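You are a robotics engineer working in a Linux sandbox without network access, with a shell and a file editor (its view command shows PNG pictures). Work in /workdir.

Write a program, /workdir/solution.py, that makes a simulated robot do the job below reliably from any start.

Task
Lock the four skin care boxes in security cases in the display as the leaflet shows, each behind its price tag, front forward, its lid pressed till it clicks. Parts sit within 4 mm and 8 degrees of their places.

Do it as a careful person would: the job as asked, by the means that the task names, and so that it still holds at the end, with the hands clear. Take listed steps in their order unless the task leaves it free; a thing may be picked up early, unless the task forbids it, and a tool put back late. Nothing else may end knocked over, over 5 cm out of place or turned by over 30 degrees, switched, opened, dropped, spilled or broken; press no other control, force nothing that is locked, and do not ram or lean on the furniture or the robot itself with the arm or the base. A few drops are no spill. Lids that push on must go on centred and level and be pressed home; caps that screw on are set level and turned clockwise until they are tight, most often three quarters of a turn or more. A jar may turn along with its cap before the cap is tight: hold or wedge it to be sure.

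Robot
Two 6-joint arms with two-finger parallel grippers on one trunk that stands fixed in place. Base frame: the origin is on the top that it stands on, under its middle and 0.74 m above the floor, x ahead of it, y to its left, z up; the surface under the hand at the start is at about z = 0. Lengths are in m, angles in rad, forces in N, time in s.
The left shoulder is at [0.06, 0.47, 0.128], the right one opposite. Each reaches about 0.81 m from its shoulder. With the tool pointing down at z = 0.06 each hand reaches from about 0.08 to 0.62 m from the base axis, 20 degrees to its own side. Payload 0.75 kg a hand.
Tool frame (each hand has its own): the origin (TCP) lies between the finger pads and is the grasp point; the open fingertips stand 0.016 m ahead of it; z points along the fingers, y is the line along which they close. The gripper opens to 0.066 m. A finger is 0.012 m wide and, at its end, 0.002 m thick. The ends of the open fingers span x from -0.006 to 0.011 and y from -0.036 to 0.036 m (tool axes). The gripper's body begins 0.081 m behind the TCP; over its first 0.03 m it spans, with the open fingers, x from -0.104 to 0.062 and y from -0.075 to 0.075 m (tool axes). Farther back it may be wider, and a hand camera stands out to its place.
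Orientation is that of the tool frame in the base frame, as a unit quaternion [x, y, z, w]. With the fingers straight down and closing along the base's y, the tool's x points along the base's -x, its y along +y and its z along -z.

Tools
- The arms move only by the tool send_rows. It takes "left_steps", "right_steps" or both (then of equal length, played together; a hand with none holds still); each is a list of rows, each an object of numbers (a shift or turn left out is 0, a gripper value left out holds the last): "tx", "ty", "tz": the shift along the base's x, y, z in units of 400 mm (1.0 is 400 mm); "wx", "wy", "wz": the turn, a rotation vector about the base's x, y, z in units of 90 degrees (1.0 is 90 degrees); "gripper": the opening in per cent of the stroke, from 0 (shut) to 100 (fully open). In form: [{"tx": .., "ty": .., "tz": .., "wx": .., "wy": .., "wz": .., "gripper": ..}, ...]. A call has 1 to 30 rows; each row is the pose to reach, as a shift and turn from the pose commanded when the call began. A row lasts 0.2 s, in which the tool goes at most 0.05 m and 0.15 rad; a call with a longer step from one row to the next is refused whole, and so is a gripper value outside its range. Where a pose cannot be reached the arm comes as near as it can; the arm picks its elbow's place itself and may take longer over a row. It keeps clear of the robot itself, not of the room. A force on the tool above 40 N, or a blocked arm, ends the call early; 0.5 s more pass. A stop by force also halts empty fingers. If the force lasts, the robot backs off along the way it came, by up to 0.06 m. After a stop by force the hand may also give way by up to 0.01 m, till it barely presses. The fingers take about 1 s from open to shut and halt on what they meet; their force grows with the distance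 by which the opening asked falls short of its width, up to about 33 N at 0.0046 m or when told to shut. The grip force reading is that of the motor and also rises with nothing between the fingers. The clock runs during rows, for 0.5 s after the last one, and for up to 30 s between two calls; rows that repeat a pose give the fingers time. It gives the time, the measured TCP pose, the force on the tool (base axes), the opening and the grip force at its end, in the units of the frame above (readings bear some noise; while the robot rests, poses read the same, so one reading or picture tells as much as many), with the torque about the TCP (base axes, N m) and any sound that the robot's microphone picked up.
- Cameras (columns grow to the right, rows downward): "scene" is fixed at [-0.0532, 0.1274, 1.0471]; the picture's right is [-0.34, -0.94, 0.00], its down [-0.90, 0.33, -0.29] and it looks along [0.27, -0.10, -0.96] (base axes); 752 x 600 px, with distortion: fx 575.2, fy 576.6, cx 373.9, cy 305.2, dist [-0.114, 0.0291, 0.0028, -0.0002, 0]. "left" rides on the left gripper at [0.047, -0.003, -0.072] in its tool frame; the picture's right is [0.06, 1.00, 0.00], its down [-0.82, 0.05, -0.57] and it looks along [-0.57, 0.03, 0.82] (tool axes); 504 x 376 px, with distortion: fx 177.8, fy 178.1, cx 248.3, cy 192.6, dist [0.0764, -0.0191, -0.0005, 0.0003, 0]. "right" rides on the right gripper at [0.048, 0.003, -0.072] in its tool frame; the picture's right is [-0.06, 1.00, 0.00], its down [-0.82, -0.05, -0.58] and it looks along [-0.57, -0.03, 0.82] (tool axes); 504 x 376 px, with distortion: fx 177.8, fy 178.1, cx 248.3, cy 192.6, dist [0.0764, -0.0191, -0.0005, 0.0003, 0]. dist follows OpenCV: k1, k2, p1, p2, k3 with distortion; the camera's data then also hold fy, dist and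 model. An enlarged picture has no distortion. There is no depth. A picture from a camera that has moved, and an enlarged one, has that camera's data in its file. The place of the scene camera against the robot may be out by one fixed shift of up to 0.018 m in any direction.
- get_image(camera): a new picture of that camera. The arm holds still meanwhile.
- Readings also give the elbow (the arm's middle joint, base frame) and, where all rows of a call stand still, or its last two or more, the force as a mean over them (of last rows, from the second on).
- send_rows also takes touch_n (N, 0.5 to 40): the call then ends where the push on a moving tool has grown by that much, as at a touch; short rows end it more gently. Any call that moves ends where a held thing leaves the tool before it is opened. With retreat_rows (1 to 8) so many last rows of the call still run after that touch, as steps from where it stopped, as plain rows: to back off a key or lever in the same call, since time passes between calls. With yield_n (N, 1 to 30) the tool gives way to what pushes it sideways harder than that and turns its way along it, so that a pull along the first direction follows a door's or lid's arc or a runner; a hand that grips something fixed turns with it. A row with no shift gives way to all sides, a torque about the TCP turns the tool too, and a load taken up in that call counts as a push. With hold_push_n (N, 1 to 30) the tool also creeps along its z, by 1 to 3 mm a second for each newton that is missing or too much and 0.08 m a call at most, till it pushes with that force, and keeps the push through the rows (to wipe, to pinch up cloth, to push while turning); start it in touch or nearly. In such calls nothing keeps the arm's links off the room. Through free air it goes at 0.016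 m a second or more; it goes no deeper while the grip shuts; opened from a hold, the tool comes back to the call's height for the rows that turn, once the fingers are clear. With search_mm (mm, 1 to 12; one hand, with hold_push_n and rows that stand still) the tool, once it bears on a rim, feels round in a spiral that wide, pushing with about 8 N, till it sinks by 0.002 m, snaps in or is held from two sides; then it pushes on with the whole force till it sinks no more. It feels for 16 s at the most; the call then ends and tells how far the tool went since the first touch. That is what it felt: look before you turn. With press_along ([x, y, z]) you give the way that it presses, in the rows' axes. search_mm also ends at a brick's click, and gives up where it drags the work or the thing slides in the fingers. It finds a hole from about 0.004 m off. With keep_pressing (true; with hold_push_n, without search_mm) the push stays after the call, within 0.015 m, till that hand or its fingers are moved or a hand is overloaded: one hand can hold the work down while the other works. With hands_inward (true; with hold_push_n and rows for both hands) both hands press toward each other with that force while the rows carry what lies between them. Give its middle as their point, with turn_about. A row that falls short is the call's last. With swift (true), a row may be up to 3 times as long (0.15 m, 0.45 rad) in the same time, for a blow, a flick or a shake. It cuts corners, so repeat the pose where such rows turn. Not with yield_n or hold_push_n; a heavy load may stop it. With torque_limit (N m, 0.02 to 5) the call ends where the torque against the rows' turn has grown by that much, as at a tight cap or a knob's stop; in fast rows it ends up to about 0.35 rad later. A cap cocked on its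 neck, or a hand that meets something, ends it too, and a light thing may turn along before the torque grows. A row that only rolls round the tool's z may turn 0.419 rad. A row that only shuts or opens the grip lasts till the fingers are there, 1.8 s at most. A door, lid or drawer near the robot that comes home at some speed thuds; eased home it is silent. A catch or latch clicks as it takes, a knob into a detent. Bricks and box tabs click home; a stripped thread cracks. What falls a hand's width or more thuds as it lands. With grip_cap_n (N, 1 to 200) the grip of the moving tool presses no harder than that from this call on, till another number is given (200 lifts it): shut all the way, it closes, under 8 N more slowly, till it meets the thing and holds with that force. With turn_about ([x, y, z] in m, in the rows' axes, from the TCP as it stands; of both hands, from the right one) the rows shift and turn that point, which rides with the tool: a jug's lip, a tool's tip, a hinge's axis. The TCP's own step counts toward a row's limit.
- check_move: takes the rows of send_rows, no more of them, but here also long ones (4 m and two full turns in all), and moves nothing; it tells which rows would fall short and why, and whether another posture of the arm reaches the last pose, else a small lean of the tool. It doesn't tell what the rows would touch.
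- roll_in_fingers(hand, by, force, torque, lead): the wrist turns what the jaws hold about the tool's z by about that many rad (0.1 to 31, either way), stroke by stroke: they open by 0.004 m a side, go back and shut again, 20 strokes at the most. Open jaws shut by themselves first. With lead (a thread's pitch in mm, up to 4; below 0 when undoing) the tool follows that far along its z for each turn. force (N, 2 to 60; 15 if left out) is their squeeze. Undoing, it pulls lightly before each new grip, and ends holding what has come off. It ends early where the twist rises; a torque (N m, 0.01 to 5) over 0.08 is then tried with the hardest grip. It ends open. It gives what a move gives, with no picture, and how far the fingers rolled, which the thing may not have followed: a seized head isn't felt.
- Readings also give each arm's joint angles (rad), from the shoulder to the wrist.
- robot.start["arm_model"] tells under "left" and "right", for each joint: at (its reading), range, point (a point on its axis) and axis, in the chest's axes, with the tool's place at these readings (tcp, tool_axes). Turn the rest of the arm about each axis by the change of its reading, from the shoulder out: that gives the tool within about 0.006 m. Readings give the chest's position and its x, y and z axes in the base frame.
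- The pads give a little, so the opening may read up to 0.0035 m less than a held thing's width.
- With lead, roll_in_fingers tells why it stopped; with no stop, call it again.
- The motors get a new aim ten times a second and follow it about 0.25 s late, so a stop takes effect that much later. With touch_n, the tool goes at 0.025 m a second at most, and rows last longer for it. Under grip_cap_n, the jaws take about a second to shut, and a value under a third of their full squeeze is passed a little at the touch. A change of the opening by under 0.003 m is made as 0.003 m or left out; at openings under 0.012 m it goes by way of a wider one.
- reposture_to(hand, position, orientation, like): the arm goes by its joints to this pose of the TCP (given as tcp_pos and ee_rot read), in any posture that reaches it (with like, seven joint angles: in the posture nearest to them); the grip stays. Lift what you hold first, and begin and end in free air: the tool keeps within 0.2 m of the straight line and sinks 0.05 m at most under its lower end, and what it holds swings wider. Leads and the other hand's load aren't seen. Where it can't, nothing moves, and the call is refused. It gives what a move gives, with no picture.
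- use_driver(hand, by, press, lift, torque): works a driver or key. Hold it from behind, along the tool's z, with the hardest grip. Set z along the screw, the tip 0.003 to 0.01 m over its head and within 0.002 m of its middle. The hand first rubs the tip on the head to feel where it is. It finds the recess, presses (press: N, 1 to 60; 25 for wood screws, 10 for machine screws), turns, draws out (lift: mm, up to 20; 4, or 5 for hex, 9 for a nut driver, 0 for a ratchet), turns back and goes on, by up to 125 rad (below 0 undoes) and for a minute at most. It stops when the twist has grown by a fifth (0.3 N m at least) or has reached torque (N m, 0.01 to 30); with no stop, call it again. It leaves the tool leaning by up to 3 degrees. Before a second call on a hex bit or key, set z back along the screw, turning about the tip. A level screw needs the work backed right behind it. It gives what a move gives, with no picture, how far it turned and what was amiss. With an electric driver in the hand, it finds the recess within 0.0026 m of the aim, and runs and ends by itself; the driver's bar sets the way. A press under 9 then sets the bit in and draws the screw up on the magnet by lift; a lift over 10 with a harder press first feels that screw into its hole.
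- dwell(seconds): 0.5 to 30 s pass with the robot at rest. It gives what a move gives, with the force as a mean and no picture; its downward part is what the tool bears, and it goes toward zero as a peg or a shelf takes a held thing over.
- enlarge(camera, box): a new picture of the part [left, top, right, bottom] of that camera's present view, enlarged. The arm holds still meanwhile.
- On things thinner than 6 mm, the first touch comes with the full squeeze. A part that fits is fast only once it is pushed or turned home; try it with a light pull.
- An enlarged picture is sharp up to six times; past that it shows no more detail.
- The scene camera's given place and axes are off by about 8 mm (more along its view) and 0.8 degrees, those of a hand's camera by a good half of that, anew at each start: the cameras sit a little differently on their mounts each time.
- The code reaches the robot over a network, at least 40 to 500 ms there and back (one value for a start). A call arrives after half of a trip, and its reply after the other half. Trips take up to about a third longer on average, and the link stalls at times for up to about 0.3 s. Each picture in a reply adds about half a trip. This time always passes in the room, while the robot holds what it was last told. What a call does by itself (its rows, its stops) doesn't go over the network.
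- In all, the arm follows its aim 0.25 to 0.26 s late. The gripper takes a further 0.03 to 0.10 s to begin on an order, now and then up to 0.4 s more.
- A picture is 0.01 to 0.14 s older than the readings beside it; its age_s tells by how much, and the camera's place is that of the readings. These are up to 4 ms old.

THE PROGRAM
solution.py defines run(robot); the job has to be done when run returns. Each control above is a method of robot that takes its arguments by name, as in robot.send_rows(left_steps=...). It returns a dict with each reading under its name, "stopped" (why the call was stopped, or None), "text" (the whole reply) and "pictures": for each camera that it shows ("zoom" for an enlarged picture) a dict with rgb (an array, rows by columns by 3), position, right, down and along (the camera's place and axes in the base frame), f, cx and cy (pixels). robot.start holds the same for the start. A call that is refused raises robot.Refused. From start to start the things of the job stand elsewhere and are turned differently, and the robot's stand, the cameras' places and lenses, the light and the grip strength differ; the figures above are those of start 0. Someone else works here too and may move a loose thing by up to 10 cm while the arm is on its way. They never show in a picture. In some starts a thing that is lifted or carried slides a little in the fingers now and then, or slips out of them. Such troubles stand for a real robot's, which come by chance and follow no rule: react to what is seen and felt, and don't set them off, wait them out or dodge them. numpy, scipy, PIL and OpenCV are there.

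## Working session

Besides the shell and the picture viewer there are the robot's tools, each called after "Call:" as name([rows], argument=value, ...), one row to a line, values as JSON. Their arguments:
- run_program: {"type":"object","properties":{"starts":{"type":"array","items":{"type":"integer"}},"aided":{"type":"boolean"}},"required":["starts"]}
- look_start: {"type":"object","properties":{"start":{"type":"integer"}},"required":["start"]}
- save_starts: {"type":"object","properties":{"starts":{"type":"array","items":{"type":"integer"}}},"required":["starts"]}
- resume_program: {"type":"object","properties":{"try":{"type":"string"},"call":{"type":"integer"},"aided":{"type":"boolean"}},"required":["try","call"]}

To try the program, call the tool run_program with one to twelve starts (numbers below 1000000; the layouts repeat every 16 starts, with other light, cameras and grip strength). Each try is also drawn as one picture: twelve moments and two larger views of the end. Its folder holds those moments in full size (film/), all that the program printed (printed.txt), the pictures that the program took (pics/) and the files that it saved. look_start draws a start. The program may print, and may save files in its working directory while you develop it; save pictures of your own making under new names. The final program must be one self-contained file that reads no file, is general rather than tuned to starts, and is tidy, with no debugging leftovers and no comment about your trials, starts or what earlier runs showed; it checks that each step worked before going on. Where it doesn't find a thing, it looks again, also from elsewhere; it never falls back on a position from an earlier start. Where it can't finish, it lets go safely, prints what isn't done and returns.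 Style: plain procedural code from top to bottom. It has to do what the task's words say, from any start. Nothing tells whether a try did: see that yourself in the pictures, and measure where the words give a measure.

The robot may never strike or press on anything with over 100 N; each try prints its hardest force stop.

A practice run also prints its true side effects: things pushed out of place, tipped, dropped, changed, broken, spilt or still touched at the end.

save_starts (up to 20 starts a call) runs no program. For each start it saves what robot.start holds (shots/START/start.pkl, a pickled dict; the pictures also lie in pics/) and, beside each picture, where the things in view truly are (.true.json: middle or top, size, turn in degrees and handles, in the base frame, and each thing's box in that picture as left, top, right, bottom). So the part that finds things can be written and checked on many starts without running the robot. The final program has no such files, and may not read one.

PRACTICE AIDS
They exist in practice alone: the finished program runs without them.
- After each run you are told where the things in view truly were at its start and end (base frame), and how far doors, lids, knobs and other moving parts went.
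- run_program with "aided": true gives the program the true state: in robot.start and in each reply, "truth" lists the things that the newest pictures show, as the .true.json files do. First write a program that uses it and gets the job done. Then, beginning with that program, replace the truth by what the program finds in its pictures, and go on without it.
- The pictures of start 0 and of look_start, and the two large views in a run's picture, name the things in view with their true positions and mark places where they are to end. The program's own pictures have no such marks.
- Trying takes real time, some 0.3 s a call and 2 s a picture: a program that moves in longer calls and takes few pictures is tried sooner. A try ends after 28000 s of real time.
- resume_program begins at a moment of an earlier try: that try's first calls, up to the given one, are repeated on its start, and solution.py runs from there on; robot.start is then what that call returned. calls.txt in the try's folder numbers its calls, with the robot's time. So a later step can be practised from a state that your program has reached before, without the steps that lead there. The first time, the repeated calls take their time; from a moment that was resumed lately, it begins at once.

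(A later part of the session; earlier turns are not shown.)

```bash
cd /workdir && cat src/50_plan.py
```

```text
# ---------------------------------------------------------------- keeping clear

# Blocks round a finger (y counted from its pad) and round the gripper's body: from and to along x, y, z in mm.
FINGER_BLOCKS = (((-8, 13), (0, 8), (0, 17)), ((-15, 16), (0, 15), (-18, 0)),
                 ((-21, 20), (0, 23), (-36, -18)), ((-28, 30), (0, 42), (-81, -36)))
BODY_BLOCKS = (((-104, 62), (-75, 75), (-111, -81)), ((-110, 62), (-75, 75), (-240, -111)))
# The table, the robot's post and the arms' feet.
FIXED = [(pose((0.3, 0, -0.05)), (3, 3, 0.1)), (pose((0, 0, 0.4)), (0.045, 0.045, 0.8)), (pose((0, 0, 0.03)), (0.1, 0.1, 0.06))] + [
    (pose(SHOULDER[hand] * [1, 1, 0]), size) for hand in HANDS for size in ((0.11, 0.11, 0.26), (0.155, 0.145, 0.2), (0.17, 0.17, 0.012))]


def hand_blocks(opening):
    spans = [np.array(block) * MM for block in BODY_BLOCKS]
    spans += [(np.array(block) * MM + [[0], [opening / 2], [0]]) * [[1], [side], [1]] for block in FINGER_BLOCKS for side in (-1, 1)]
    return [(pose(span.mean(axis=1)), np.ptp(span, axis=1)) for span in spans]


def bounds(things):
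    return [(thing["pose"], SIZE[thing["kind"]]) for thing in things]


def obstacles(job, but=()):
    return FIXED + bounds(thing for thing in on_table(job) if not among(thing, but))


def clearance(poses, moving, fixed, most=0.03):
    """The least gap, up to a limit, between blocks that ride on these poses and fixed blocks."""
    A = (np.asarray(poses)[:, None] @ np.array([T for T, _ in moving])).reshape(-1, 4, 4)
    a = np.tile([size for _, size in moving], (len(poses), 1)) / 2
    B, b = np.array([T for T, _ in fixed]), np.array([size for _, size in fixed]) / 2
    apart = np.einsum("nmi,mij->nmj", A[:, None, :3, 3] - B[:, :3, 3], B[:, :3, :3])
    i, j = np.nonzero(norm(np.maximum(np.abs(apart) - b, 0)) < norm(a)[:, None] + most)
    if not len(i):
        return most
    u, v = A[i, :3, :3].transpose(0, 2, 1), B[j, :3, :3].transpose(0, 2, 1)
    axes = np.concatenate([u, v, np.cross(u[:, :, None], v[:, None]).reshape(-1, 9, 3)], axis=1)
    axes = unit(axes) * (norm(axes) > 1e-3)[..., None]
    gaps = (np.abs(np.einsum("nki,ni->nk", axes, A[i, :3, 3] - B[j, :3, 3]))
            - np.einsum("nkl,nl->nk", np.abs(axes @ u.transpose(0, 2, 1)), a[i])
            - np.einsum("nkl,nl->nk", np.abs(axes @ v.transpose(0, 2, 1)), b[j]))
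    return min(most, np.where(norm(axes) > 0.5, gaps, -1).max(axis=1).min())


def straight(job, hand, start, end):
    """Joint angles along a straight line between true poses of the tool."""
    d = offset(end, start)
    count = int(max(norm(d[:3]) / 0.015, norm(d[3:]) / 0.08)) + 2
    return np.array([joints_for(job, hand, nudged(start, d * share)) for share in np.linspace(0, 1, count)])


def room(q):
    """How far a posture keeps from the joints' limits and from the stretched arm."""
    return min(joint_room(q), q[2] - 0.5)


def route(job, hand, start, end, moving, fixed, lowest=0.0):
    """Legs of joint angles from one true pose to another: up, across and down, as low as is clear.  None if there is no way."""
    errors = job[hand]["errors"]
    ends = min(clearance([start, end], moving, fixed), 0.005) - MM
    wanted = min(0.014 + 2 * doubt_at(job, hand, joints_for(job, hand, end)), 0.029)
    best, widest = None, 0.005
    for height in np.arange(max(lowest, min(start[2, 3], end[2, 3])), 0.4, 0.012):
        above = [shifted(T, UP * max(0, height - T[2, 3])) for T in (start, end)]
        up, down = straight(job, hand, start, above[0]), straight(job, hand, above[1], end)
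        across = np.linspace(up[-1], down[0], int(np.abs(up[-1] - down[0]).max() / 0.035) + 2)
        gap = clearance([true_tool(hand, q, errors) for q in across], moving, fixed)
        if gap > widest and all(clearance([true_tool(hand, q, errors) for q in leg], moving, fixed) >= ends
                                and min(map(joint_room, leg)) > -0.02 for leg in (up, down)):
            best, widest = [leg for leg in (up, across, down) if np.abs(leg[0] - leg[-1]).max() > 0.002], gap + MM
            if gap >= wanted:
                break
    return best


# ---------------------------------------------------------------- choosing a grip

GRIP_DEPTH = {"tall case": 21 * MM, "wide case": 16 * MM, "tall lid": 16 * MM, "wide lid": 16 * MM}
LID_OVERLAP = 8 * MM


def display_of(job):
    return next(thing for thing in job["things"] if thing["kind"] == "display")


def goal_pose(job, kind, slot):
    """Where a part belongs."""
    x, form, _ = POCKETS[slot]
    foot = POCKET_FLOOR + (CASE_FLOOR if kind in BOXES else SIZE[form + " case"][2] - LID_OVERLAP if "lid" in kind else 0)
    return display_of(job)["pose"] @ pose((x, 0, foot + SIZE[kind][2] / 2 - SIZE["display"][2] / 2))


def entry_depth(kind, slot):
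    """How far above its place a part's foot is level with the top of what it goes into or over."""
    case, box = SIZE[POCKETS[slot][1] + " case"][2], SIZE[POCKETS[slot][2]][2]
    if kind in BOXES:
        return case - CASE_FLOOR
    return SIZE["display"][2] - POCKET_FLOOR if "case" in kind else box + CASE_FLOOR - case + LID_OVERLAP


def up_axis(T):
    """The axis of a frame that points upward most nearly."""
    axes = np.r_[np.eye(3), -np.eye(3)]
    return axes[np.argmax(axes @ T[2, :3])]


def grips(thing, shallow):
    """Tool poses in a thing's frame by which it can be taken as it rests, with its width there."""
    kind, size, up = thing["kind"], SIZE[thing["kind"]], up_axis(thing["pose"])
    for y in np.r_[np.eye(3), -np.eye(3)]:
        by_rim = y[2] and kind not in BOXES
        if y @ up == 0 and abs(y @ size) < 0.058 and not (by_rim and turns_to_go(kind, up) < 2):
            depth = 3 * MM if shallow else 5 * MM if by_rim else GRIP_DEPTH.get(kind, 14 * MM)
            anchor = up * (abs(up @ size) / 2 - depth)
            for tilt in range(-54, 55, 9):
                R = np.c_[np.cross(up, y), y, -up] @ rot_y(tilt * DEG)
                yield pose(anchor - R @ PAD, R), abs(y @ size)


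def turns_to_go(kind, up):
    """How many quarter turns between the fingers bring a thing upright that has this axis up."""
    return 0 if up[2] > 0 else 2 if up[2] < 0 or up[1] and SIZE[kind][0] > 0.058 else 1


def reach_cost(job, hand, T, rise, moving, fixed):
    """What it costs to have the tool at a pose and straight above it; infinite where it can't be."""
    lean = np.arccos(min(1, -T[2, 2]))
    if abs(T[2, 1]) > 0.6 or lean > 58 * DEG:
        return np.inf
    least = min(room(joints_for(job, hand, shifted(T, UP * h))) for h in (0, rise))
    if least < 0.06:
        return np.inf
    gap = clearance([shifted(T, UP * h) for h in np.linspace(0, rise, 4)], moving, fixed[1:], 0.015)
    if min(gap - 2 * MM, clearance([T], moving[:10], fixed[:1]) - 3 * MM) < 0:
        return np.inf
    return (lean / (30 * DEG)) ** 1.5 + 3 * max(0, 0.3 - least) + (0.015 - gap) / 0.006


def hover_rise(thing, T):
    """How far the tool rises from a grip till its fingertips stand well clear of the thing."""
    return thing["pose"][2, 3] + np.abs(thing["pose"][2, :3]) @ SIZE[thing["kind"]] / 2 + 0.04 - T[2, 3]


def let_near(job, hand, T):
    """Whether the robot lets a hand come to a pose; close to the arm's foot it has a say of its own."""
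    foot = SHOULDER[hand] * [1, 1, 0]
    if clearance([T], hand_blocks(STROKE), [(pose(foot), (0.18, 0.17, 0.2))]) > 0.01:
        return True
    path = [tool_pose(hand, q) for q in np.linspace(joints_now(job, hand), joints_for(job, hand, shifted(T, UP * 0.2)), 8)[1:]]
    path.append(tool_pose(hand, joints_for(job, hand, shifted(T, unit(foot - T[:3, 3] * [1, 1, 0]) * 5 * MM))))
    return "body" not in job["robot"].check_move(**{hand + "_steps": rows_to(job[hand]["command"], path)})["text"]


def pick_options(job, thing):
    """The ways of taking a thing, by its very top if need be; for one in a hand, the way it is held."""
    for hand in HANDS:
        if job[hand]["load"] is thing:
            return [dict(hand=hand, grip=job[hand]["grip"], width=job[hand]["width"], cost=0.0, thing=thing)]
    fixed, options = obstacles(job, [thing]), []
    for shallow in (False, True) if thing.get("tumbled") or thing.get("failures") else (False,):
        for hand, (grip, width) in itertools.product(HANDS if not options else (), grips(thing, shallow)):
            T = thing["pose"] @ grip
            cost = reach_cost(job, hand, T, hover_rise(thing, T), hand_blocks(min(STROKE, width + 0.02)), fixed)
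            if cost < np.inf and let_near(job, hand, T):
                options.append(dict(hand=hand, grip=grip, width=width, cost=cost + 3 * shallow, thing=thing))
    return options


def most_lean(kind, slot):
    """How far the tool may lean when it sets a thing down.  A lid is pressed, so the tool must stand straight over it."""
    return (58 if slot is None else 14 if "lid" in kind else 40) * DEG


def with_goals(job, options, goals, rise, fixed, lean):
    """Those ways of taking a thing that can also set it at one of the goals, the cheapest first."""
    plans = []
    for option, goal in itertools.product(options, goals):
        T = goal @ option["grip"]
        if -T[2, 2] > np.cos(lean):
            cost = reach_cost(job, option["hand"], T, rise, hand_blocks(min(STROKE, option["width"] + 0.012)), fixed)
            if cost < np.inf:
                plans.append(dict(option, goal=goal, cost=option["cost"] + cost))
    return sorted(plans, key=lambda plan: plan["cost"])


def in_slot(job, slot):
    """The parts that have been set into a slot: case, box, lid."""
    parts = [thing for thing in job["things"] if slot is not None and thing.get("slot") == slot]
    return sorted(parts, key=lambda thing: parts_of(slot).index(thing["kind"]))


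def parts_of(slot):
    _, form, box = POCKETS[slot]
    return [form + " case", box, form + " lid"]


def seats_for(job, kind):
    """The slots that wait for a part of this size."""
    waiting = [parts_of(slot)[len(in_slot(job, slot)):][:1] for slot in range(len(POCKETS))]
    return [slot for slot, parts in enumerate(waiting) for part in parts if np.array_equal(SIZE[part], SIZE[kind])]


def in_the_way(job, thing, slot):
    """The loose parts that lie where a thing has to pass into its slot."""
    kind = thing["kind"]
    way = [shifted(goal_pose(job, kind, slot), UP * h) for h in np.linspace(0, entry_depth(kind, slot) + 0.015, 4)]
    return [other for other in parts_among(on_table(without(job, thing)))
            if other.get("slot") is None and clearance(way, [(pose(), SIZE[kind])], bounds([other])) < MM]


def direct_plans(job, thing, slot, options):
    """Ways to bring a thing to its slot, held near its top."""
    kind = thing["kind"]
    if unread(thing) or in_the_way(job, thing, slot):
        return []
    options = [option for option in options if place(option["grip"], PAD)[2] > SIZE[kind][2] / 2 - 23.5 * MM]
    goals = [goal_pose(job, kind, slot) @ S for S in ([pose()] if kind in BOXES else symmetries(kind))]
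    fixed = obstacles(job, [thing] + in_slot(job, slot))
    plans = with_goals(job, options, goals, entry_depth(kind, slot) + 0.02, fixed, most_lean(kind, slot))
    for plan in plans:
        blind = max(0, (plan["goal"] @ plan["grip"])[2, 0])
        plan.update(slot=slot, cost=plan["cost"] + 7 * blind)
    return plans


def free_spots(job, thing):
    """Places on the table with room for a thing and for the fingers round it."""
    spots = TABLE[30:140:5, 30:-30:5].reshape(-1, 3)
    free = np.full(len(spots), 0.05)
    for T, size in obstacles(job, [thing])[1:]:
        local = (spots + UP * 0.005 - T[:3, 3]) @ T[:3, :3]
        free = np.minimum(free, norm(np.maximum(np.abs(local) - np.array(size) / 2, 0)) - norm(SIZE[thing["kind"]][:2]) / 2)
    return spots[free > 0.015], free[free > 0.015]


def detour_plans(job, thing, slot, options):
    """Ways to set a thing down on the table, upright if it can be, where it is better to take."""
    if not options:
        return []
    kind, (spots, free) = thing["kind"], free_spots(job, thing)
    near = SHOULDER[min(HANDS, key=lambda hand: norm(SHOULDER[hand] - goal_pose(job, kind, slot)[:3, 3]))]
    able = SHOULDER[min(options, key=lambda option: option["cost"])["hand"]]
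    stretch = sum(np.maximum(0, norm(spots - shoulder) - 0.48) for shoulder in (near, able))
    chosen, plans, fixed = [], [], obstacles(job, [thing])
    for spot in spots[np.argsort(stretch - 0.7 * free + 0.1 * norm(spots - thing["pose"][:3, 3]))]:
        if len(chosen) < 6 and all(norm(spot - other) > 0.045 for other in chosen):
            chosen.append(spot)
    ways = [np.eye(3), rot_x(np.pi / 2), rot_x(-np.pi / 2), rot_y(np.pi / 2), rot_y(-np.pi / 2), rot_x(np.pi)]
    for turns in range(3):
        sides = [R for R in ways if turns_to_go(kind, up_axis(R)) == turns]
        for spot, turn in itertools.product(chosen if not plans else [], np.arange(0, 360, 45) * DEG):
            goals = [pose(spot + UP * (np.abs(R[2]) @ SIZE[kind] / 2), rot_z(turn) @ R) for R in sides]
            plans += with_goals(job, options, goals, 0.02, fixed, most_lean(kind, None))[:1]
    plans = sorted(plans, key=lambda plan: plan["cost"])[:14]
    for plan in plans:
        then, later = without(job, thing), dict(kind=kind, pose=plan["goal"], read=True)
        onward = direct_plans(then, later, slot, pick_options(then, later)) if upright(plan["goal"]) else []
        plan.update(slot=None, cost=plan["cost"] + 2 + min([way["cost"] for way in onward] + [9]), helps=bool(onward))
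    return plans


def carrying(thing, grip, width):
    return hand_blocks(width) + [(inverse(grip), SIZE[thing["kind"]])]


def workable(job, plan):
    """Whether there is a way from the grip to the goal."""
    thing, grip = plan["thing"], plan["grip"]
    rise = 0.015 + (0 if plan["slot"] is None else entry_depth(thing["kind"], plan["slot"]))
    return route(job, plan["hand"], shifted(thing["pose"] @ grip, UP * 0.01), shifted(plan["goal"] @ grip, UP * rise),
                 carrying(thing, grip, plan["width"]), obstacles(job, [thing])) is not None


def slot_for(kind):
    return next(slot for slot in range(len(POCKETS)) if kind in parts_of(slot))


def preference(job, plan):
    """Cheap plans first; among like ones, the hand that is out and the low parts, which tall ones would hem in."""
    tall = plan["slot"] is not None and POCKETS[plan["slot"]][1] == "tall"
    return plan["cost"] + 0.3 * job[plan["hand"]]["parked"] + 2.8 * tall + plan["thing"].get("failures", 0)


def best_of(job, plans, limit=np.inf):
    ranked = sorted((plan for plan in plans if plan["cost"] < limit), key=lambda plan: preference(job, plan))
    return next((plan for plan in ranked[:12] if workable(job, plan)), None)


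def plan_move(job, pairs):
    """The best way to bring one of these things to its slot; else to a better place on the table; else to clear a neighbour away."""
    options = {id(thing): pick_options(job, thing) for thing, _ in pairs}
    plans = [plan for thing, slot in pairs if not thing.get("regrip") for plan in direct_plans(job, thing, slot, options[id(thing)])]
    plan = best_of(job, plans, 3.3) or best_of(job, plans + [
        plan for thing, slot in pairs for plan in detour_plans(job, thing, slot, options[id(thing)])
        if plan["helps"] or thing.get("held") or thing.get("tumbled")])
    stuck, slot = pairs[0]
    places = np.array([stuck["pose"][:2, 3], goal_pose(job, stuck["kind"], slot)[:2, 3]])
    neighbours = [other for other in uncovered(job) if other is not stuck and (other.get("slot") is None or "case" in other["kind"])]
    for other in sorted(neighbours, key=lambda other: norm(places - other["pose"][:2, 3]).min())[:4]:
        if not plan and not stuck.get("held"):
            plan = best_of(job, detour_plans(job, other, slot_for(other["kind"]), pick_options(job, other)))
            stuck["failures"] = stuck.get("failures", 0) + bool(plan)
    if not plan:
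        raise Trouble("no way to move the " + stuck["kind"])
    return plan
```

```bash
cd /workdir && cat src/60_act.py
```

```text
# ---------------------------------------------------------------- moving among the things

def other_hand(hand):
    return HANDS[1 - HANDS.index(hand)]


def glide(job, hand, T, speed=0.06):
    """Straight to a true pose nearby."""
    follow(job, hand, timed(hand, straight(job, hand, tool_now(job, hand), T), speed))


def travel(job, hand, T, opening=None, lowest=0.0):
    """To a true pose, over whatever stands between."""
    arm, width = job[hand], max(job["reply"][hand + "_width"], opening or 0)
    moving = carrying(arm["load"], arm["grip"], width) if arm["load"] else hand_blocks(width)
    legs = route(job, hand, tool_now(job, hand), T, moving, obstacles(job), lowest)
    if legs is None:
        raise Trouble("no clear way for the %s arm" % hand)
    arm["parked"] = False
    if legs:
        follow(job, hand, np.concatenate([timed(hand, leg, 0.17) for leg in legs]), opening)


def parking(hand):
    side = np.sign(SHOULDER[hand][1])
    return pose((0.14, 0.7 * side, 0.3), rot_z(1.2 * side) @ rot_y(np.pi))


def park(job, hand):
    """Out of the way of the other arm and of the scene camera."""
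    if not job[hand]["parked"]:
        try:
            travel(job, hand, parking(hand), lowest=0.2)
        except Trouble:
            now = tool_now(job, hand)
            glide(job, hand, shifted(now, UP * max(0, 0.2 - now[2, 3])))
            job[hand]["synced"] = False
    if not job[hand]["synced"]:
        reposture(job, hand, parking(hand))
    job[hand]["parked"] = True


def set_opening(job, hand, opening):
    send(job, hand, [job[hand]["command"]], opening)
    return job["reply"][hand + "_width"]


def grasping(job, hand, width):
    """Shut the fingers and tell whether they stop at this width."""
    return -4.5 * MM < set_opening(job, hand, 0) - width < 2 * MM


def see(job, hand, thing):
    """Look, and make sure that a thing is where it is thought to be."""
    if not look(job, hand, [thing]) or not confirmed(thing):
        thing["missed"] = True
        raise Trouble("the %s is not seen where it was" % thing["kind"])


# ---------------------------------------------------------------- taking and setting down

STIFFNESS = np.array([90.0, 190.0, 190.0, 20.0, 35.0, 10.0])
FINGERTIPS = np.array([(-6, 0, 17), (11, 0, 17)]) * MM


def pick(job, plan):
    hand, thing, grip, width = plan["hand"], plan["thing"], plan["grip"], plan["width"]
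    arm = job[hand]
    arm["opening"] = min(STROKE, width + 0.02)
    park(job, other_hand(hand))
    rise = hover_rise(thing, thing["pose"] @ grip)
    for _ in range(4):
        unsure = doubt_at(job, hand, joints_for(job, hand, thing["pose"] @ grip)) > 3.5 * MM
        travel(job, hand, shifted(thing["pose"] @ grip, UP * (rise + 0.04 * unsure)), arm["opening"])
        see(job, hand, thing)
        miss = offset(tool_now(job, hand), shifted(thing["pose"] @ grip, UP * rise))
        if norm(miss[:3]) < 4 * MM and norm(miss[3:]) < 3 * DEG:
            break
    for speed in (0.09, 0.06, 0.06):
        glide(job, hand, thing["pose"] @ grip, speed)
        see(job, hand, thing)
        miss = offset(tool_now(job, hand), thing["pose"] @ grip)
        if norm(miss[:3]) < 2.5 * MM and norm(miss[3:]) < 2 * DEG:
            break
    if norm(miss[:3]) > 6 * MM or not grasping(job, hand, width):
        raise Trouble("the fingers did not close on the " + thing["kind"])
    thing.update(held=True, slot=None, regrip=False, clicked=False)
    along_pads = [1, 0, 1] * (inverse(thing["pose"] @ grip) @ tool_now(job, hand))[:3, 3]
    arm.update(load=thing, grip=grip @ pose(along_pads), width=width)


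def see_load(job, plan):
    """Look at the held thing and at its slot; where it has slid in the fingers, make sure that the plan still works."""
    hand, thing, parts = plan["hand"], plan["thing"], in_slot(job, plan["slot"])
    placed = look(job, hand, [thing, display_of(job)] + parts)
    if not confirmed(thing) or not placed and plan["slot"] is not None:
        raise Trouble("the %s is not seen in the fingers and over its place" % thing["kind"])
    slide = offset(job[hand]["grip"], plan["grip"])
    if norm(slide[:3]) > 5 * MM or norm(slide[3:]) > 4 * DEG:
        plan["grip"] = job[hand]["grip"]
        if not with_goals(job, [plan], [plan["goal"]], 0.02, obstacles(job, parts), most_lean(thing["kind"], plan["slot"])):
            raise Trouble("the %s slid in the fingers" % thing["kind"])


def seat_of(job, plan):
    """The planned goal, moved to where the slot's case truly stands."""
    goal = plan["goal"]
    for case in in_slot(job, plan["slot"])[:1]:
        nominal = goal_pose(job, case["kind"], plan["slot"])
        d = min((offset(case["pose"] @ S, nominal) for S in symmetries(case["kind"])), key=lambda d: abs(d[5]))
        goal = nudged(goal, d * [1, 1, 0, 0, 0, 1])
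    return goal


def foot_gap(job, plan, height):
    """The nudge that takes the held thing's foot to this height over its seat, and how far its corners are out sideways."""
    thing, wanted = plan["thing"], shifted(seat_of(job, plan), UP * height)
    half = SIZE[thing["kind"]] / 2
    foot, corners = pose(-UP * half[2]), rectangle(0, 0, -half[2], half[0], half[1])
    return offset(wanted @ foot, thing["pose"] @ foot), norm((place(thing["pose"], corners) - place(wanted, corners))[:, :2]).max()


def trim(job, hand, gap):
    """Close a small sideways gap of the load's foot by the waist and the wrist alone, which have little friction."""
    q, load, free = joints_now(job, hand), job[hand]["load"], [0, 3, 4, 5]
    foot = place(load["pose"], -UP * SIZE[load["kind"]][2] / 2)
    J = lever(foot - tool_now(job, hand)[:3, 3]) @ jacobian(hand, q)
    allowed = np.array([0.3 * MM, 0.3 * MM, 5 * MM, 0.8 * DEG, 0.8 * DEG, 0.4 * DEG])
    q[free] += np.linalg.lstsq(J[:, free] / allowed[:, None], gap / allowed, rcond=None)[0]
    follow(job, hand, [q])


def enter(job, plan, entry, within):
    """Line the held thing up just over the height at which it meets its seat's rim, and take it in."""
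    hand, kind, over = plan["hand"], plan["thing"]["kind"], entry + 5 * MM
    glide(job, hand, shifted(seat_of(job, plan), UP * over) @ job[hand]["grip"])
    for _ in range(10):
        see_load(job, plan)
        gap, sideways = foot_gap(job, plan, over)
        near = -4.5 * MM < gap[2] < 4 * MM and norm(gap[3:5]) < 2.2 * DEG and sideways < 5 * MM
        if sideways < within and (near or gap[2] > 0) or gap[2] > 7.5 * MM and sideways < 2.5 * MM:
            break
        if near:
            trim(job, hand, gap)
        else:
            glide(job, hand, shifted(seat_of(job, plan), UP * over) @ job[hand]["grip"])
        within += 0.15 * MM
    else:
        raise Trouble("the %s does not line up with its place" % kind)
    for _ in range(2):
        glide(job, hand, shifted(tool_now(job, hand), foot_gap(job, plan, entry - 5 * MM)[0][:3]), 0.03)
        see_load(job, plan)
        gap, sideways = foot_gap(job, plan, entry - 5 * MM)
        if gap[2] > -4 * MM and sideways < 4 * MM:
            return
    raise Trouble("the %s does not go in" % kind)


def press(job, hand):
    """Push straight down, harder by steps, till the lid clicks.  The joints give like springs."""
    lid, rest = job[hand]["load"], job[hand]["command"]
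    give, aim, felt = jacobian(hand, joints_now(job, hand))[2] / STIFFNESS, 0.0, 0.0
    while not lid["clicked"] and felt < 36 and aim < 70:
        aim += np.clip(0.45 * (35 - felt), 2.5, 14)
        send(job, hand, [tool_pose(hand, joint_angles(hand, rest) - give * share) for share in (aim - 2, aim, aim, aim)])
        felt = job["reply"][hand + "_force"][2]
    send(job, hand, [rest, rest])
    if not lid["clicked"]:
        raise Trouble("the lid did not click")


def let_go(job, hand, T, slot):
    """Open the fingers, take the load to rest at this pose, and rise from it."""
    arm, thing = job[hand], job[hand]["load"]
    opening = min(STROKE, arm["width"] + 0.012)
    if set_opening(job, hand, opening) < opening - 5 * MM and thing["kind"] in BOXES and slot is not None:
        raise Trouble("the fingers are hemmed in")
    doubt = 0 if slot is not None else doubt_at(job, hand, joints_now(job, hand))
    thing.update(held=False, pose=T, cov=resting(1.2 + doubt / MM, 2), slot=slot, tumbled=not upright(T) or unread(thing) and thing.get("tumbled"))
    arm["load"] = None
    now = tool_now(job, hand)
    glide(job, hand, shifted(now, UP * hover_rise(thing, now)), 0.12)


def lock(job, plan):
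    """Take a lid down over its box and press it home.  Once it has clicked, nothing but letting go is left."""
    hand, lid = plan["hand"], plan["thing"]
    try:
        enter(job, plan, entry_depth(lid["kind"], plan["slot"]), 2.5 * MM)
        enter(job, plan, LID_OVERLAP, 0.8 * MM)
        press(job, hand)
    except Trouble:
        if not lid["clicked"]:
            raise
        if tool_now(job, hand)[2, 3] > (seat_of(job, plan) @ job[hand]["grip"])[2, 3] + 4 * MM:
            glide(job, hand, seat_of(job, plan) @ job[hand]["grip"], 0.03)


def put(job, plan):
    hand, thing, slot = plan["hand"], plan["thing"], plan["slot"]
    arm, kind = job[hand], thing["kind"]
    entry = 0 if slot is None else entry_depth(kind, slot)
    travel(job, hand, shifted(plan["goal"], UP * (entry + 0.015)) @ arm["grip"])
    see_load(job, plan)
    if slot is None:
        glide(job, hand, plan["goal"] @ arm["grip"], 0.04)
    elif "lid" in kind:
        lock(job, plan)
    else:
        enter(job, plan, entry, 1.2 * MM)
        seat = seat_of(job, plan)
        rim = seat[2, 3] - SIZE[kind][2] / 2 + entry
        tips = place(seat @ arm["grip"], FINGERTIPS)[:, 2].min()
        glide(job, hand, shifted(seat, UP * max(0.7 * MM, rim + 5 * MM - tips)) @ arm["grip"])
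    let_go(job, hand, seat_of(job, plan), slot)
    if not look(job, hand, [thing]) or thing["support"] < 0.5:
        thing["missed"] = True
        raise Trouble("the %s is not seen where it was set down" % kind)
```

```bash
cd /workdir && cat src/70_find.py src/90_main.py; cat dev/harness.py; cat dev/lg.sh; cat dev/x_inj.py
```

```text
# ---------------------------------------------------------------- looking again

HEADINGS = np.arange(8) * np.pi / 4


def visit(job, point, headings, back, height, focus=()):
    """Take the hand that gets there best to where its camera looks at a point from one of these headings."""
    views = [(hand, pose(point * [1, 1, 0] + rot_z(a) @ (back, 0, height), rot_z(a) @ rot_x(np.pi))) for hand in HANDS for a in headings]
    views = [(hand, T) for hand, T in views if room(joints_for(job, hand, T)) > 0.06
             and clearance([T], hand_blocks(STROKE), obstacles(job)) > 0.02 and let_near(job, hand, T)]
    if not views:
        return None
    hand, T = max(views, key=lambda view: min(room(joints_for(job, *view)), 0.5) - 0.1 * job[view[0]]["parked"])
    park(job, other_hand(hand))
    travel(job, hand, T, STROKE, height)
    look(job, hand, focus)
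    return hand


def go_round(job, thing):
    """Look at a thing from its sides till its print or its knob tells which way round it is."""
    T, kind = thing["pose"], thing["kind"]
    axes = [2] if "lid" in kind else [1, 0] if SIZE[kind][0] == SIZE[kind][1] else [1]
    sides = [np.arctan2(sign * T[1, i], sign * T[0, i]) for sign in (-1, 1) for i in axes]
    for (turn, height), side in itertools.product(((0, 0.15), (0.6, 0.15), (-0.6, 0.15), (0, 0.2)), sides):
        if unread(thing) and not thing.get("missed"):
            visit(job, thing["pose"][:3, 3], [side + turn], 0.1, height, [thing])
    if thing.get("missed") or unread(thing) and thing.get("failures", 0) < 2:
        raise Trouble("it is not seen which way round the %s is" % kind)


def absent(job):
    """The kinds of the things whose place isn't known, one entry a thing."""
    there = [thing["kind"] for thing in job["things"] if not thing.get("lost")]
    return [kind for kind in COUNT if kind != "leaflet" for _ in range(COUNT[kind] - there.count(kind))]


def uncovered(job):
    """The parts that lie loose or uppermost in their slot."""
    return [thing for thing in parts_among(on_table(job)) if thing.get("slot") is None or in_slot(job, thing["slot"])[-1] is thing]


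def take_in(job, thing, found):
    """Enter where a thing was found.  One that has fallen truly into its place may stay there."""
    before, kind, T = dict(thing), thing["kind"], found["pose"]
    tumbled = not upright(T) or "case" not in kind and (before.get("tumbled", False) or "lid" in kind)
    thing.update(pose=T, cov=found["cov"] + resting(1, 1), lost=False, missed=False, read=False, slot=None, tumbled=tumbled)
    for slot in seats_for(job, kind) if "pose" in before else ():
        goal = goal_pose(job, kind, slot)
        if "case" in kind:
            seated = within(T, goal, kind, 2 * MM, 3 * DEG)
        elif kind in BOXES:
            seated = kind in parts_of(slot) and before.get("read") and norm(offset(before["pose"], goal)[3:]) < 25 * DEG
        else:
            seated = before.get("clicked")
        if seated and within(T, goal, kind, 4 * MM, 7 * DEG):
            thing.update(pose=turned_like(T, goal, kind), slot=slot, read=True, tumbled=False)


def check_in_scene(job, picture, thing):
    """See whether the scene camera shows a thing where it is thought to be; where that isn't plain, enlarge."""
    others = on_table(without(job, thing))
    _, (new,) = fit([picture], job["scene"], [dict(thing, cov=resting(1, 1.5))], (2, 2), others)
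    if new["support"] < 0.8 or thing.get("missed"):
        zoom = enlarged(job, picture, thing["pose"][:3, 3], 4.5)
        _, (new,) = fit([zoom], job["scene"], [dict(thing, cov=thing["cov"] + resting(3, 4))], (10, 7, 4, 3, 2), others)
        if new["seen"] > 20:
            thing["missed"] = new["support"] < (0.45 if over_display(job, thing["pose"][:3, 3]) else 0.65)
        if new["seen"] > 20 and not thing["missed"] and thing.get("slot") is None:
            thing.update(pose=new["pose"], cov=new["cov"] + resting(1.5, 1))


def examine(job, thing, fits):
    """Have a hand camera look at the likeliest fit from the far side, and rate all the fits anew."""
    before, point = dict(thing), fits[0]["pose"][:3, 3]
    away, height = np.arctan2(*(point - job["scene"]["pose"][:3, 3])[1::-1]), max(0.16, point[2] + 0.11)
    try:
        thing.update(pose=fits[0]["pose"], lost=False, missed=True)
        hand = visit(job, point, away + HEADINGS[:5] - np.pi / 2, 0.08, height) or visit(job, point, HEADINGS, 0.02, height + 0.04)
        if hand:
            fits = [cross_checked(without(job, thing), job[hand]["picture"], job[hand]["eye"], guess) for guess in fits]
            park(job, hand)
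    finally:
        thing.update(pose=before["pose"], lost=before.get("lost"), missed=before.get("missed"))
    return sorted(fits, key=lambda found: -found["merit"])


def find_again(job, picture, thing):
    """Search the scene camera's picture for a thing.  Next to others it may rest on them, which takes a second view to tell."""
    rest, eye = without(job, thing), job["scene"]["pose"]
    fits = fits_in_scene(rest, picture, thing["kind"], 0.85 if thing.get("failures", 0) < 3 else 2)
    if fits and (fits[0]["aslant"] or fits[0]["merit"] < 0.7
                 or (silhouettes(picture, eye, fits[:1], 0) & silhouettes(picture, eye, on_table(rest), 0)).any()):
        fits = examine(job, thing, fits)
    if fits and fits[0]["merit"] > 0.55:
        take_in(job, thing, fits[0])
        read(fits[0]["zoom"], eye, thing, on_table(job))


def survey(job):
    """Check the things in the scene camera's picture, and search it for those that are no longer where they were."""
    for hand in HANDS:
        park(job, hand)
    picture = scene_picture(job)
    for thing in uncovered(job):
        check_in_scene(job, picture, thing)
    for thing in sorted(job["things"], key=lambda thing: not thing.get("lost")):
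        if thing.get("missed") and not thing.get("lost"):
            check_in_scene(job, picture, thing)
        if thing.get("missed") or thing.get("lost"):
            find_again(job, picture, thing)


def hunt(job):
    """Look with the hand cameras for what the scene camera doesn't show, first where it was last."""
    for thing in [thing for thing in on_table(job) if thing.get("missed")]:
        hand = visit(job, thing["pose"][:3, 3], HEADINGS, 0.02, 0.19, [thing])
        thing.update(missed=False, lost=thing.get("slot") is None and not (hand and confirmed(thing)))
    places = [thing["pose"][:3, 3] for thing in job["things"] if thing.get("lost")]
    places += [np.array([x, y * side, 0]) for x, y in ((0.14, 0.15), (0.32, 0.1), (0.26, 0.34), (0.42, 0.28), (0.25, 0.5)) for side in (1, -1)]
    for point in places:
        hand = visit(job, point, HEADINGS, 0.02, 0.19) if absent(job) else None
        fallen = any(thing.get("lost") and thing.get("tumbled") for thing in job["things"])
        for found in search(job[hand]["picture"], job[hand]["eye"], absent(job), on_table(job), fallen) if hand else ():
            lost = [thing for thing in job["things"] if thing.get("lost") and thing["kind"] == found["kind"]]
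            if found["merit"] > 0.65:
                thing = lost[0] if lost else dict(kind=found["kind"])
                job["things"] += [] if lost else [thing]
                take_in(job, thing, found)


# ---------------------------------------------------------------- the job

MOST_FAILURES = 8


def begin(robot):
    """Clear the scene camera's view, find the things and calibrate the hands."""
    job = dict(robot=robot, reply=robot.start, things=[])
    for hand in HANDS:
        job[hand] = dict(errors=np.zeros(len(ERROR_SIZE)), doubt=np.diag(ERROR_SIZE ** 2), looked_at=np.zeros(6),
                         load=None, opening=STROKE, lag_up=LAG_UP.copy(), lag_down=LAG_DOWN.copy(), parked=True)
        reposture(job, hand, parking(hand))
    first_survey(job)
    for hand in HANDS:
        at_start, picture = dict(job, reply=robot.start), prepare(robot.start["pictures"][hand])
        given = job[hand]["given_mount"] = inverse(reading(at_start, hand)) @ picture["given"]
        mounts = [camera_mount(picture, given)]
        if mounts[0][0] < 0.8:
            mounts.append(camera_mount(hand_picture(job, hand), given))
        job[hand]["mount"] = max(mounts, key=lambda mount: mount[0])[1]
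        look(at_start, hand, picture=picture)
    return job


def next_pairs(job):
    """The loose parts of the first step that isn't finished, each with a slot that waits for it.  A fallen part comes first."""
    loose = [thing for thing in job["things"] if thing.get("held")] or [
        thing for thing in on_table(job) if thing.get("slot") is None and thing.get("failures", 0) < MOST_FAILURES]
    for step in range(3):
        pairs = [(thing, slot) for slot in range(len(POCKETS)) for thing in loose
                 if len(in_slot(job, slot)) == step and thing["kind"] == parts_of(slot)[step]]
        if pairs:
            return [pair for pair in pairs if pair[0].get("tumbled") and pair[0].get("failures", 0) < 4] or pairs
    return []


def recover(job):
    """After a step that failed: rise clear, and find out what the hands hold and where the things are."""
    for hand in HANDS:
        arm, load = job[hand], job[hand]["load"]
        if load and not grasping(job, hand, arm["width"]):
            load.update(pose=tool_now(job, hand) @ inverse(arm["grip"]), held=False, lost=True, tumbled=True)
            arm["load"] = load = None
        if not arm["parked"]:
            if not load:
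                set_opening(job, hand, max(job["reply"][hand + "_width"], arm["opening"]))
            now = tool_now(job, hand)
            glide(job, hand, shifted(now, UP * max(0.01, 0.16 - now[2, 3])))
            if load:
                if not arm["synced"]:
                    reposture(job, hand, reading(job, hand))
                look(job, hand)
                return
    if "display" not in absent(job):
        survey(job)
    hunt(job)


def work(job):
    """Move part after part; after any trouble, and once at the end, look everything over."""
    robot, troubled, checked = job["robot"], bool(absent(job)), False
    for _ in range(70):
        thing = None
        try:
            if troubled or any(other.get("missed") for other in on_table(job)):
                recover(job)
            pairs = [] if "display" in absent(job) else next_pairs(job)
            if not pairs and checked:
                return
            troubled = checked = not pairs
            for thing, _ in pairs:
                if unread(thing) and not thing.get("held"):
                    go_round(job, thing)
            if pairs:
                thing = pairs[0][0]
                plan = plan_move(job, pairs)
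                thing = plan["thing"]
                if not thing.get("held"):
                    pick(job, plan)
                put(job, plan)
        except (Trouble, robot.Refused):
            troubled = True
            if thing:
                thing["failures"] = thing.get("failures", 0) + 1
                thing["regrip"] = thing.get("held", False) and thing["failures"] % 3 == 0


def clear_hand(job, hand):
    """Set what a hand still holds down on the nearest free spot, as it hangs, and take the hand away."""
    arm, load = job[hand], job[hand]["load"]
    if load:
        T, spots = tool_now(job, hand) @ inverse(arm["grip"]), free_spots(job, load)[0]
        goal = pose(spots[norm(spots - T[:3, 3]).argmin()] + UP * half_height(load["kind"], T), T[:3, :3])
        travel(job, hand, shifted(goal, UP * 0.02) @ arm["grip"])
        glide(job, hand, goal @ arm["grip"], 0.03)
        let_go(job, hand, goal, None)
    park(job, hand)


def run(robot):
    job = begin(robot)
    work(job)
    for hand in HANDS:
        try:
            clear_hand(job, hand)
        except (Trouble, robot.Refused) as trouble:
            print("Not done: the %s hand is not clear (%s)." % (hand, trouble))
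    for slot, (_, _, box) in enumerate(POCKETS):
        for kind in parts_of(slot)[len(in_slot(job, slot)):]:
            print("Not done: the %s is not in its place behind the %s tag." % (kind, box))
    if all(len(in_slot(job, slot)) == 3 for slot in range(len(POCKETS))):
        print("All four boxes are locked in their cases.")


# ================= development harness
import pickle, time, traceback, os, sys
np.set_printoptions(precision=3,suppress=True,linewidth=170)
_LOG=open('log.txt','w'); _N=[0]; _JOB=[None]
def log(*a): print(*a,file=_LOG); _LOG.flush()
def fmt(d): return '['+' '.join('%5.1f'%v for v in d[:3]/MM)+' |'+' '.join('%5.2f'%v for v in d[3:]/DEG)+']'
def _draw(picture,camera,things,scale=2,gain=1.3):
    im=np.clip(picture['rgb']*gain,0,255).astype(np.uint8)[:,:,::-1].copy()
    im[picture['free']==0]=im[picture['free']==0]//2+np.array([60,0,0],np.uint8)
    im=cv2.resize(im,None,fx=scale,fy=scale,interpolation=cv2.INTER_CUBIC)
    for t in things:
        e=visible_edges(picture,camera,t,things)
        if len(e['uv'])==0: continue
        d,tr=edge_points(picture,e,2)
        for u,dd,w in zip(e['uv'],d,tr):
            cv2.circle(im,tuple(np.rint(((u+0.5)*scale-0.5)*16).astype(int)),18,(0,255,0) if w>0.3 and abs(dd)<1.2 else (0,0,255),-1,cv2.LINE_AA,4)
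    return im
LIMIT=globals().get('LIMIT',700); SEED=globals().get('SEED',0); INJECT=globals().get('INJECT',0); MOST_DROPS=globals().get('MOST_DROPS',3)
class _Rec:
    def __init__(s,r): s._r=r; s.start=r.start; s.Refused=r.Refused; s.n=0; s.moves=[]; s.truth=None; s.asked=0; s.drop=None; s.rng=np.random.default_rng(int(r.start['pictures']['scene']['rgb'][::7,::7].sum())+SEED); s.drops=0
    def __getattr__(s,name):
        def call(**kw):
            s.n+=1
            s.asked+=name=='check_move'
            if s.n-s.asked>LIMIT or s.asked>1500: raise RuntimeError('call limit')
            dropping=None
            if s.drop and name=='send_rows' and s.drop['hand']+'_steps' in kw and len(kw[s.drop['hand']+'_steps'])>1:
                key=s.drop['hand']+'_steps'; rows=kw[key]
                if s.drop['rows']<len(rows) or s.drop.get('force'):
                    k=min(s.drop['rows'],len(rows)-1); kw={key:rows[:k]+[dict(x,gripper=min(100,100*(s.drop['width']+0.004)/STROKE)) for x in (rows[k:]+rows[-1:]*2)[:3]]}
                    dropping=key; s.drop=None; s.drops+=1; log('  INJECT drop in row',k,'of',len(rows))
                else: s.drop['rows']-=len(rows)
            try:
                r=getattr(s._r,name)(**kw)
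                if dropping: s.n+=1; r=dict(s._r.send_rows(**{dropping:[dict(gripper=0)]}),stopped='injected: the held thing left the tool')
            except s.Refused as e: log('  REFUSED',name,str(e)[:200]); raise
            if 'clock' in r and 'left_tcp_pos' in r:
                s.clock=r['clock']; s.moves.append((s.n,name,kw,{k:v for k,v in r.items() if k not in('pictures','truth')}))
                extra=[l for l in r['text'].split('\n') if l.split(':')[0] not in r or 'heard' in l or 'out of reach' in l]
                if r.get('stopped') or extra: log('   #%d t=%.0f'%(s.n,r['clock']),name,'STOPPED' if r.get('stopped') else '',r.get('stopped') or '',' / '.join(extra)[:400])
            if r.get('truth'): s.truth=r['truth']
            s.last=r
            return r
        return call
def _wrap(name,before=None,after=None):
    f=globals()[name]
    def g(*a,**k):
        c=before(*a,**k) if before else None
        r=f(*a,**k)
        if after: after(c,r,*a,**k)
        return r
    globals()[name]=g
def _state(job): return {k:({a:b for a,b in v.items() if a!='picture'} if k in HANDS else v) for k,v in job.items() if k not in('robot','reply','bare')}|dict(reply={k:v for k,v in job['reply'].items() if k!='pictures'})
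def _look0(job,hand,focus=(),picture=None,**k):
    _JOB[0]=job; return job[hand]['errors'],pickle.dumps(_state(job)),job[hand].get('grip'),time.process_time()
def _look1(c,ok,job,hand,focus=(),picture=None,**k):
    _N[0]+=1; arm=job[hand]; R=job['robot']; os.makedirs('looks',exist_ok=True)
    things=on_table(job)+([arm['load']] if arm['load'] else [])
    s='  L%03d #%d t=%.0f %s %s %.1fs arm%s'%(_N[0],R.n,job['reply']['clock'],hand[0],'ok' if ok else 'FAIL',time.process_time()-c[3],fmt(offset(tool_now(job,hand),true_tool(hand,joints_now(job,hand),c[0]))))
    if arm['load']:
        s+=' inhand'+fmt(offset(inverse(arm['grip']),inverse(c[2])))
        if _GOAL: s+=' goal'+fmt(offset(arm['load']['pose'],seat_of(job,_GOAL[0])))
    s+=' '+' '.join('%s%s:%.2f/%.0f'%('*' if t.get('held') else '',''.join(w[0] for w in t['kind'].split()),t['support'],t['seen']) for t in things if t.get('seen',0)>3)
    log(s)
    cv2.imwrite('looks/%03d.jpg'%_N[0],_draw(arm['picture'],arm['eye']['pose'],things))
    P=arm['picture']; pickle.dump((c[1],hand,dict({k:P[k] for k in('free','f','centre','given','barrel')},rgb=P['rgb'].astype(np.float16)),[[i for i,t in enumerate(job['things']) if t is f][0] for f in focus],getattr(R,'truth',None)),open('looks/%03d.pkl'%_N[0],'wb'))
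_wrap('look',_look0,_look1)
_GOAL=[]
def _pick0(job,plan,*a,**k):
    _GOAL[:]=[]; t=plan['thing']; R=job['robot']
    log('PICK #%d t=%.0f'%(R.n,job['reply']['clock']),t['kind'],t['pose'][:3,3],plan['hand'],'tilt %.0f cost %.1f'%(np.degrees(np.arcsin((t['pose']@plan['grip'])[2,0])),plan['cost']),'DETOUR %s'%plan['goal'][:3,3] if plan['slot'] is None else 'slot %d'%plan['slot'],'read' if t.get('read') else '')
    pickle.dump(_state(job),open('state_%03d.pkl'%R.n,'wb'))
def _pick1(c,r,job,plan,*a,**k):
    R=job['robot']; log('  gripped %.1f force %.0f'%(job['reply'][plan['hand']+'_width']/MM,job['reply'][plan['hand']+'_grip_force']))
    if plan.get('drop') or R.rng.random()<INJECT and R.drops<MOST_DROPS:
        R.drop=dict(hand=plan['hand'],width=plan['width'],rows=int(R.rng.integers(2,6) if R.rng.random()<0.35 else R.rng.integers(5,26)),force=plan.get('drop')==2)
_wrap('pick',_pick0,_pick1)
_wrap('let_go',lambda job,*a,**k: setattr(job['robot'],'drop',None))
def _put0(job,plan): _GOAL[:]=[plan]
def _put1(c,r,job,plan): log('  PUT slot',plan['slot'],fmt(offset(plan['thing']['pose'],plan['goal'])))
_wrap('put',_put0,_put1)
def _press1(c,r,job,hand):
    out=[]
    for n,name,kw,r in job['robot'].moves:
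        if n>c:
            W=rot_z(joint_angles(hand,reading(dict(reply=r),hand))[0]); out.append('%s%s'%(np.round(np.array(r[hand+'_force'])@W).astype(int),'*'*('heard' in r)))
    log('  PRESS',*out)
_wrap('press',lambda job,hand: job['robot'].n,_press1)
def _things(job): return ' '.join('%s%s(%.0f,%.0f,%.0f)%s'%(''.join(w[0] for w in t['kind'].split()),'' if upright(t['pose']) else '~',*(t['pose'][:3,3]/MM),''.join('!'+k for k in('lost','missed') if t.get(k))) for t in job['things'] if t['kind'] not in('leaflet',))
def _survey0(job):
    _JOB[0]=job; pickle.dump(_state(job),open('survey_%03d.pkl'%job['robot'].n,'wb')); return time.process_time()
_wrap('survey',_survey0,lambda c,r,job: log('SURVEY #%d %.1fs'%(job['robot'].n,time.process_time()-c),_things(job),absent(job)))
_wrap('first_survey',None,lambda c,r,job: log('FIRST',_things(job),absent(job)))
_wrap('visit',lambda job,point,h,*a,**k: log('VISIT #%d'%job['robot'].n,point))
_NAMES={'tall case':'tall security case','wide case':'wide security case','tall lid':'tall lock lid','wide lid':'wide lock lid'}
def _err(R,f):
    same=[u for u in R.truth or [] if u['name']==_NAMES.get(f['kind'],f['kind']+' box')]
    u=min(same,key=lambda u:norm(f['pose'][:3,3]-u['centre']),default=None)
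    return '' if u is None else 'err%s/%s'%(np.round((f['pose'][:3,3]-u['centre'])/MM).astype(int),u.get('tilt',0))
def _f(R,f): return 'm%.2f z%.0f t%.0f%s %s'%(f['merit'],f['pose'][2,3]/MM,np.degrees(np.arccos(np.clip(f['pose'][2,2],-1,1))),'a'*bool(f.get('aslant')),_err(R,f))
_wrap('take_in',None,lambda c,r,job,t,f: log('  FOUND',f['kind'],f['pose'][:3,3],_f(job['robot'],f),'slot',t['slot']))
_K=[0]
def _crop(P,cam,things,c,s):
    uv,dp=project(P,cam,c); r=int(0.075*P['f']/dp*s)
    return cv2.resize(cv2.getRectSubPix(_draw(P,cam,things,s,1.4),(2*r,2*r),tuple(map(float,uv*s))),(300,300),interpolation=cv2.INTER_AREA)
def _fits1(c,fits,job,picture,kind,enough):
    R=job['robot']; _K[0]+=1; os.makedirs('finds',exist_ok=True)
    log('  FITS%d %s %.0fs'%(_K[0],kind,time.process_time()-c),' | '.join(_f(R,f) for f in fits[:3]))
    cv2.imwrite('finds/%02d_scene.jpg'%_K[0],np.where(unexplained(job,picture)[...,None]>0,np.uint8([255,0,255]),np.clip(picture['rgb']*1.3,0,255).astype(np.uint8)[:,:,::-1]))
    if fits: cv2.imwrite('finds/%02d_fit.jpg'%_K[0],_crop(fits[0]['zoom'],job['scene']['pose'],fits[:1]+on_table(job),fits[0]['pose'][:3,3],1))
_wrap('fits_in_scene',lambda *a: time.process_time(),_fits1)
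def _cross1(c,f,job,picture,camera,guess):
    c=f['merit']; log('    cross',_f(job['robot'],guess),'->',_f(job['robot'],f))
    if c>_K[-1]*(len(_K)>1): cv2.imwrite('finds/%02d_hand.jpg'%_K[0],_crop(picture,camera['pose'],[f]+on_table(job),f['pose'][:3,3],3)); _K[1:]=[c]
_wrap('cross_checked',None,_cross1)
_wrap('examine',lambda *a: _K.__delitem__(slice(1,None)))
_wrap('present_grip',lambda p,arm: time.process_time(),lambda c,r,p,arm: log('  SLID %.1fs'%(time.process_time()-c),fmt(offset(inverse(r),inverse(arm['grip'])))) if r is not arm['grip'] else None)
_wrap('plan_move',lambda *a: time.process_time(),lambda c,r,*a: log('  planned in %.1fs'%(time.process_time()-c)) if time.process_time()-c>4 else None)
_T=Trouble.__init__
_TR=[]
def _trouble(s,*a): log('  TROUBLE',*a); _TR.append(str(a[0])[:60]); _T(s,*a)
Trouble.__init__=_trouble
_run=run
def run(robot):
    R=_Rec(robot)
    try: _run(R)
    except Exception: tb='\n'.join(l[:150] for l in traceback.format_exc().split('\n') if l.strip(' ^~')); print('CRASH',tb[-300:]); log(tb)
    print(len(_TR),'troubles',_TR[:4])
    pickle.dump(R.moves,open('moves.pkl','wb'))
    if _JOB[0]: pickle.dump(_state(_JOB[0]),open('state_end.pkl','wb'))
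#!/bin/sh
# compact log: events, and the look before each trouble
for r in /workdir/runs/$1; do echo "== $(basename $r)"
awk -v W=${W:-150} -v ALL=${ALL:-0} '/^  L[0-9]/{last=$0; next} /^PICK/{pick=$0; if(ALL||/DETOUR/){print substr($0,1,W); pick=""}; next} /TROUBLE|SLID|INJECT/{if(pick!=""){print substr(pick,1,W); pick=""}} /TROUBLE.*injected/{next} /STOPPED injected/{next} /TROUBLE|SLID/{if(last!=""){gsub(/  +/," ",last); sub(/arm\[[^]]*\]/,"",last); print substr(last,1,W+30)}; last=""} /gripped|PUT slot|heard: snap|PRESS|    cross|^VISIT/{if(!ALL)next} /^(SURVEY|FIRST)/{s=$1" "$2" "$3; for(i=4;i<=NF;i++) if($i~/[!~\[\]\x27]/) s=s" "$i; if(ALL||s~/[!~\x27]/||$1=="SURVEY")print s; next} {print substr($0,1,W)}' $r/log.txt; done


INJECT=0.17; MOST_DROPS=2
```

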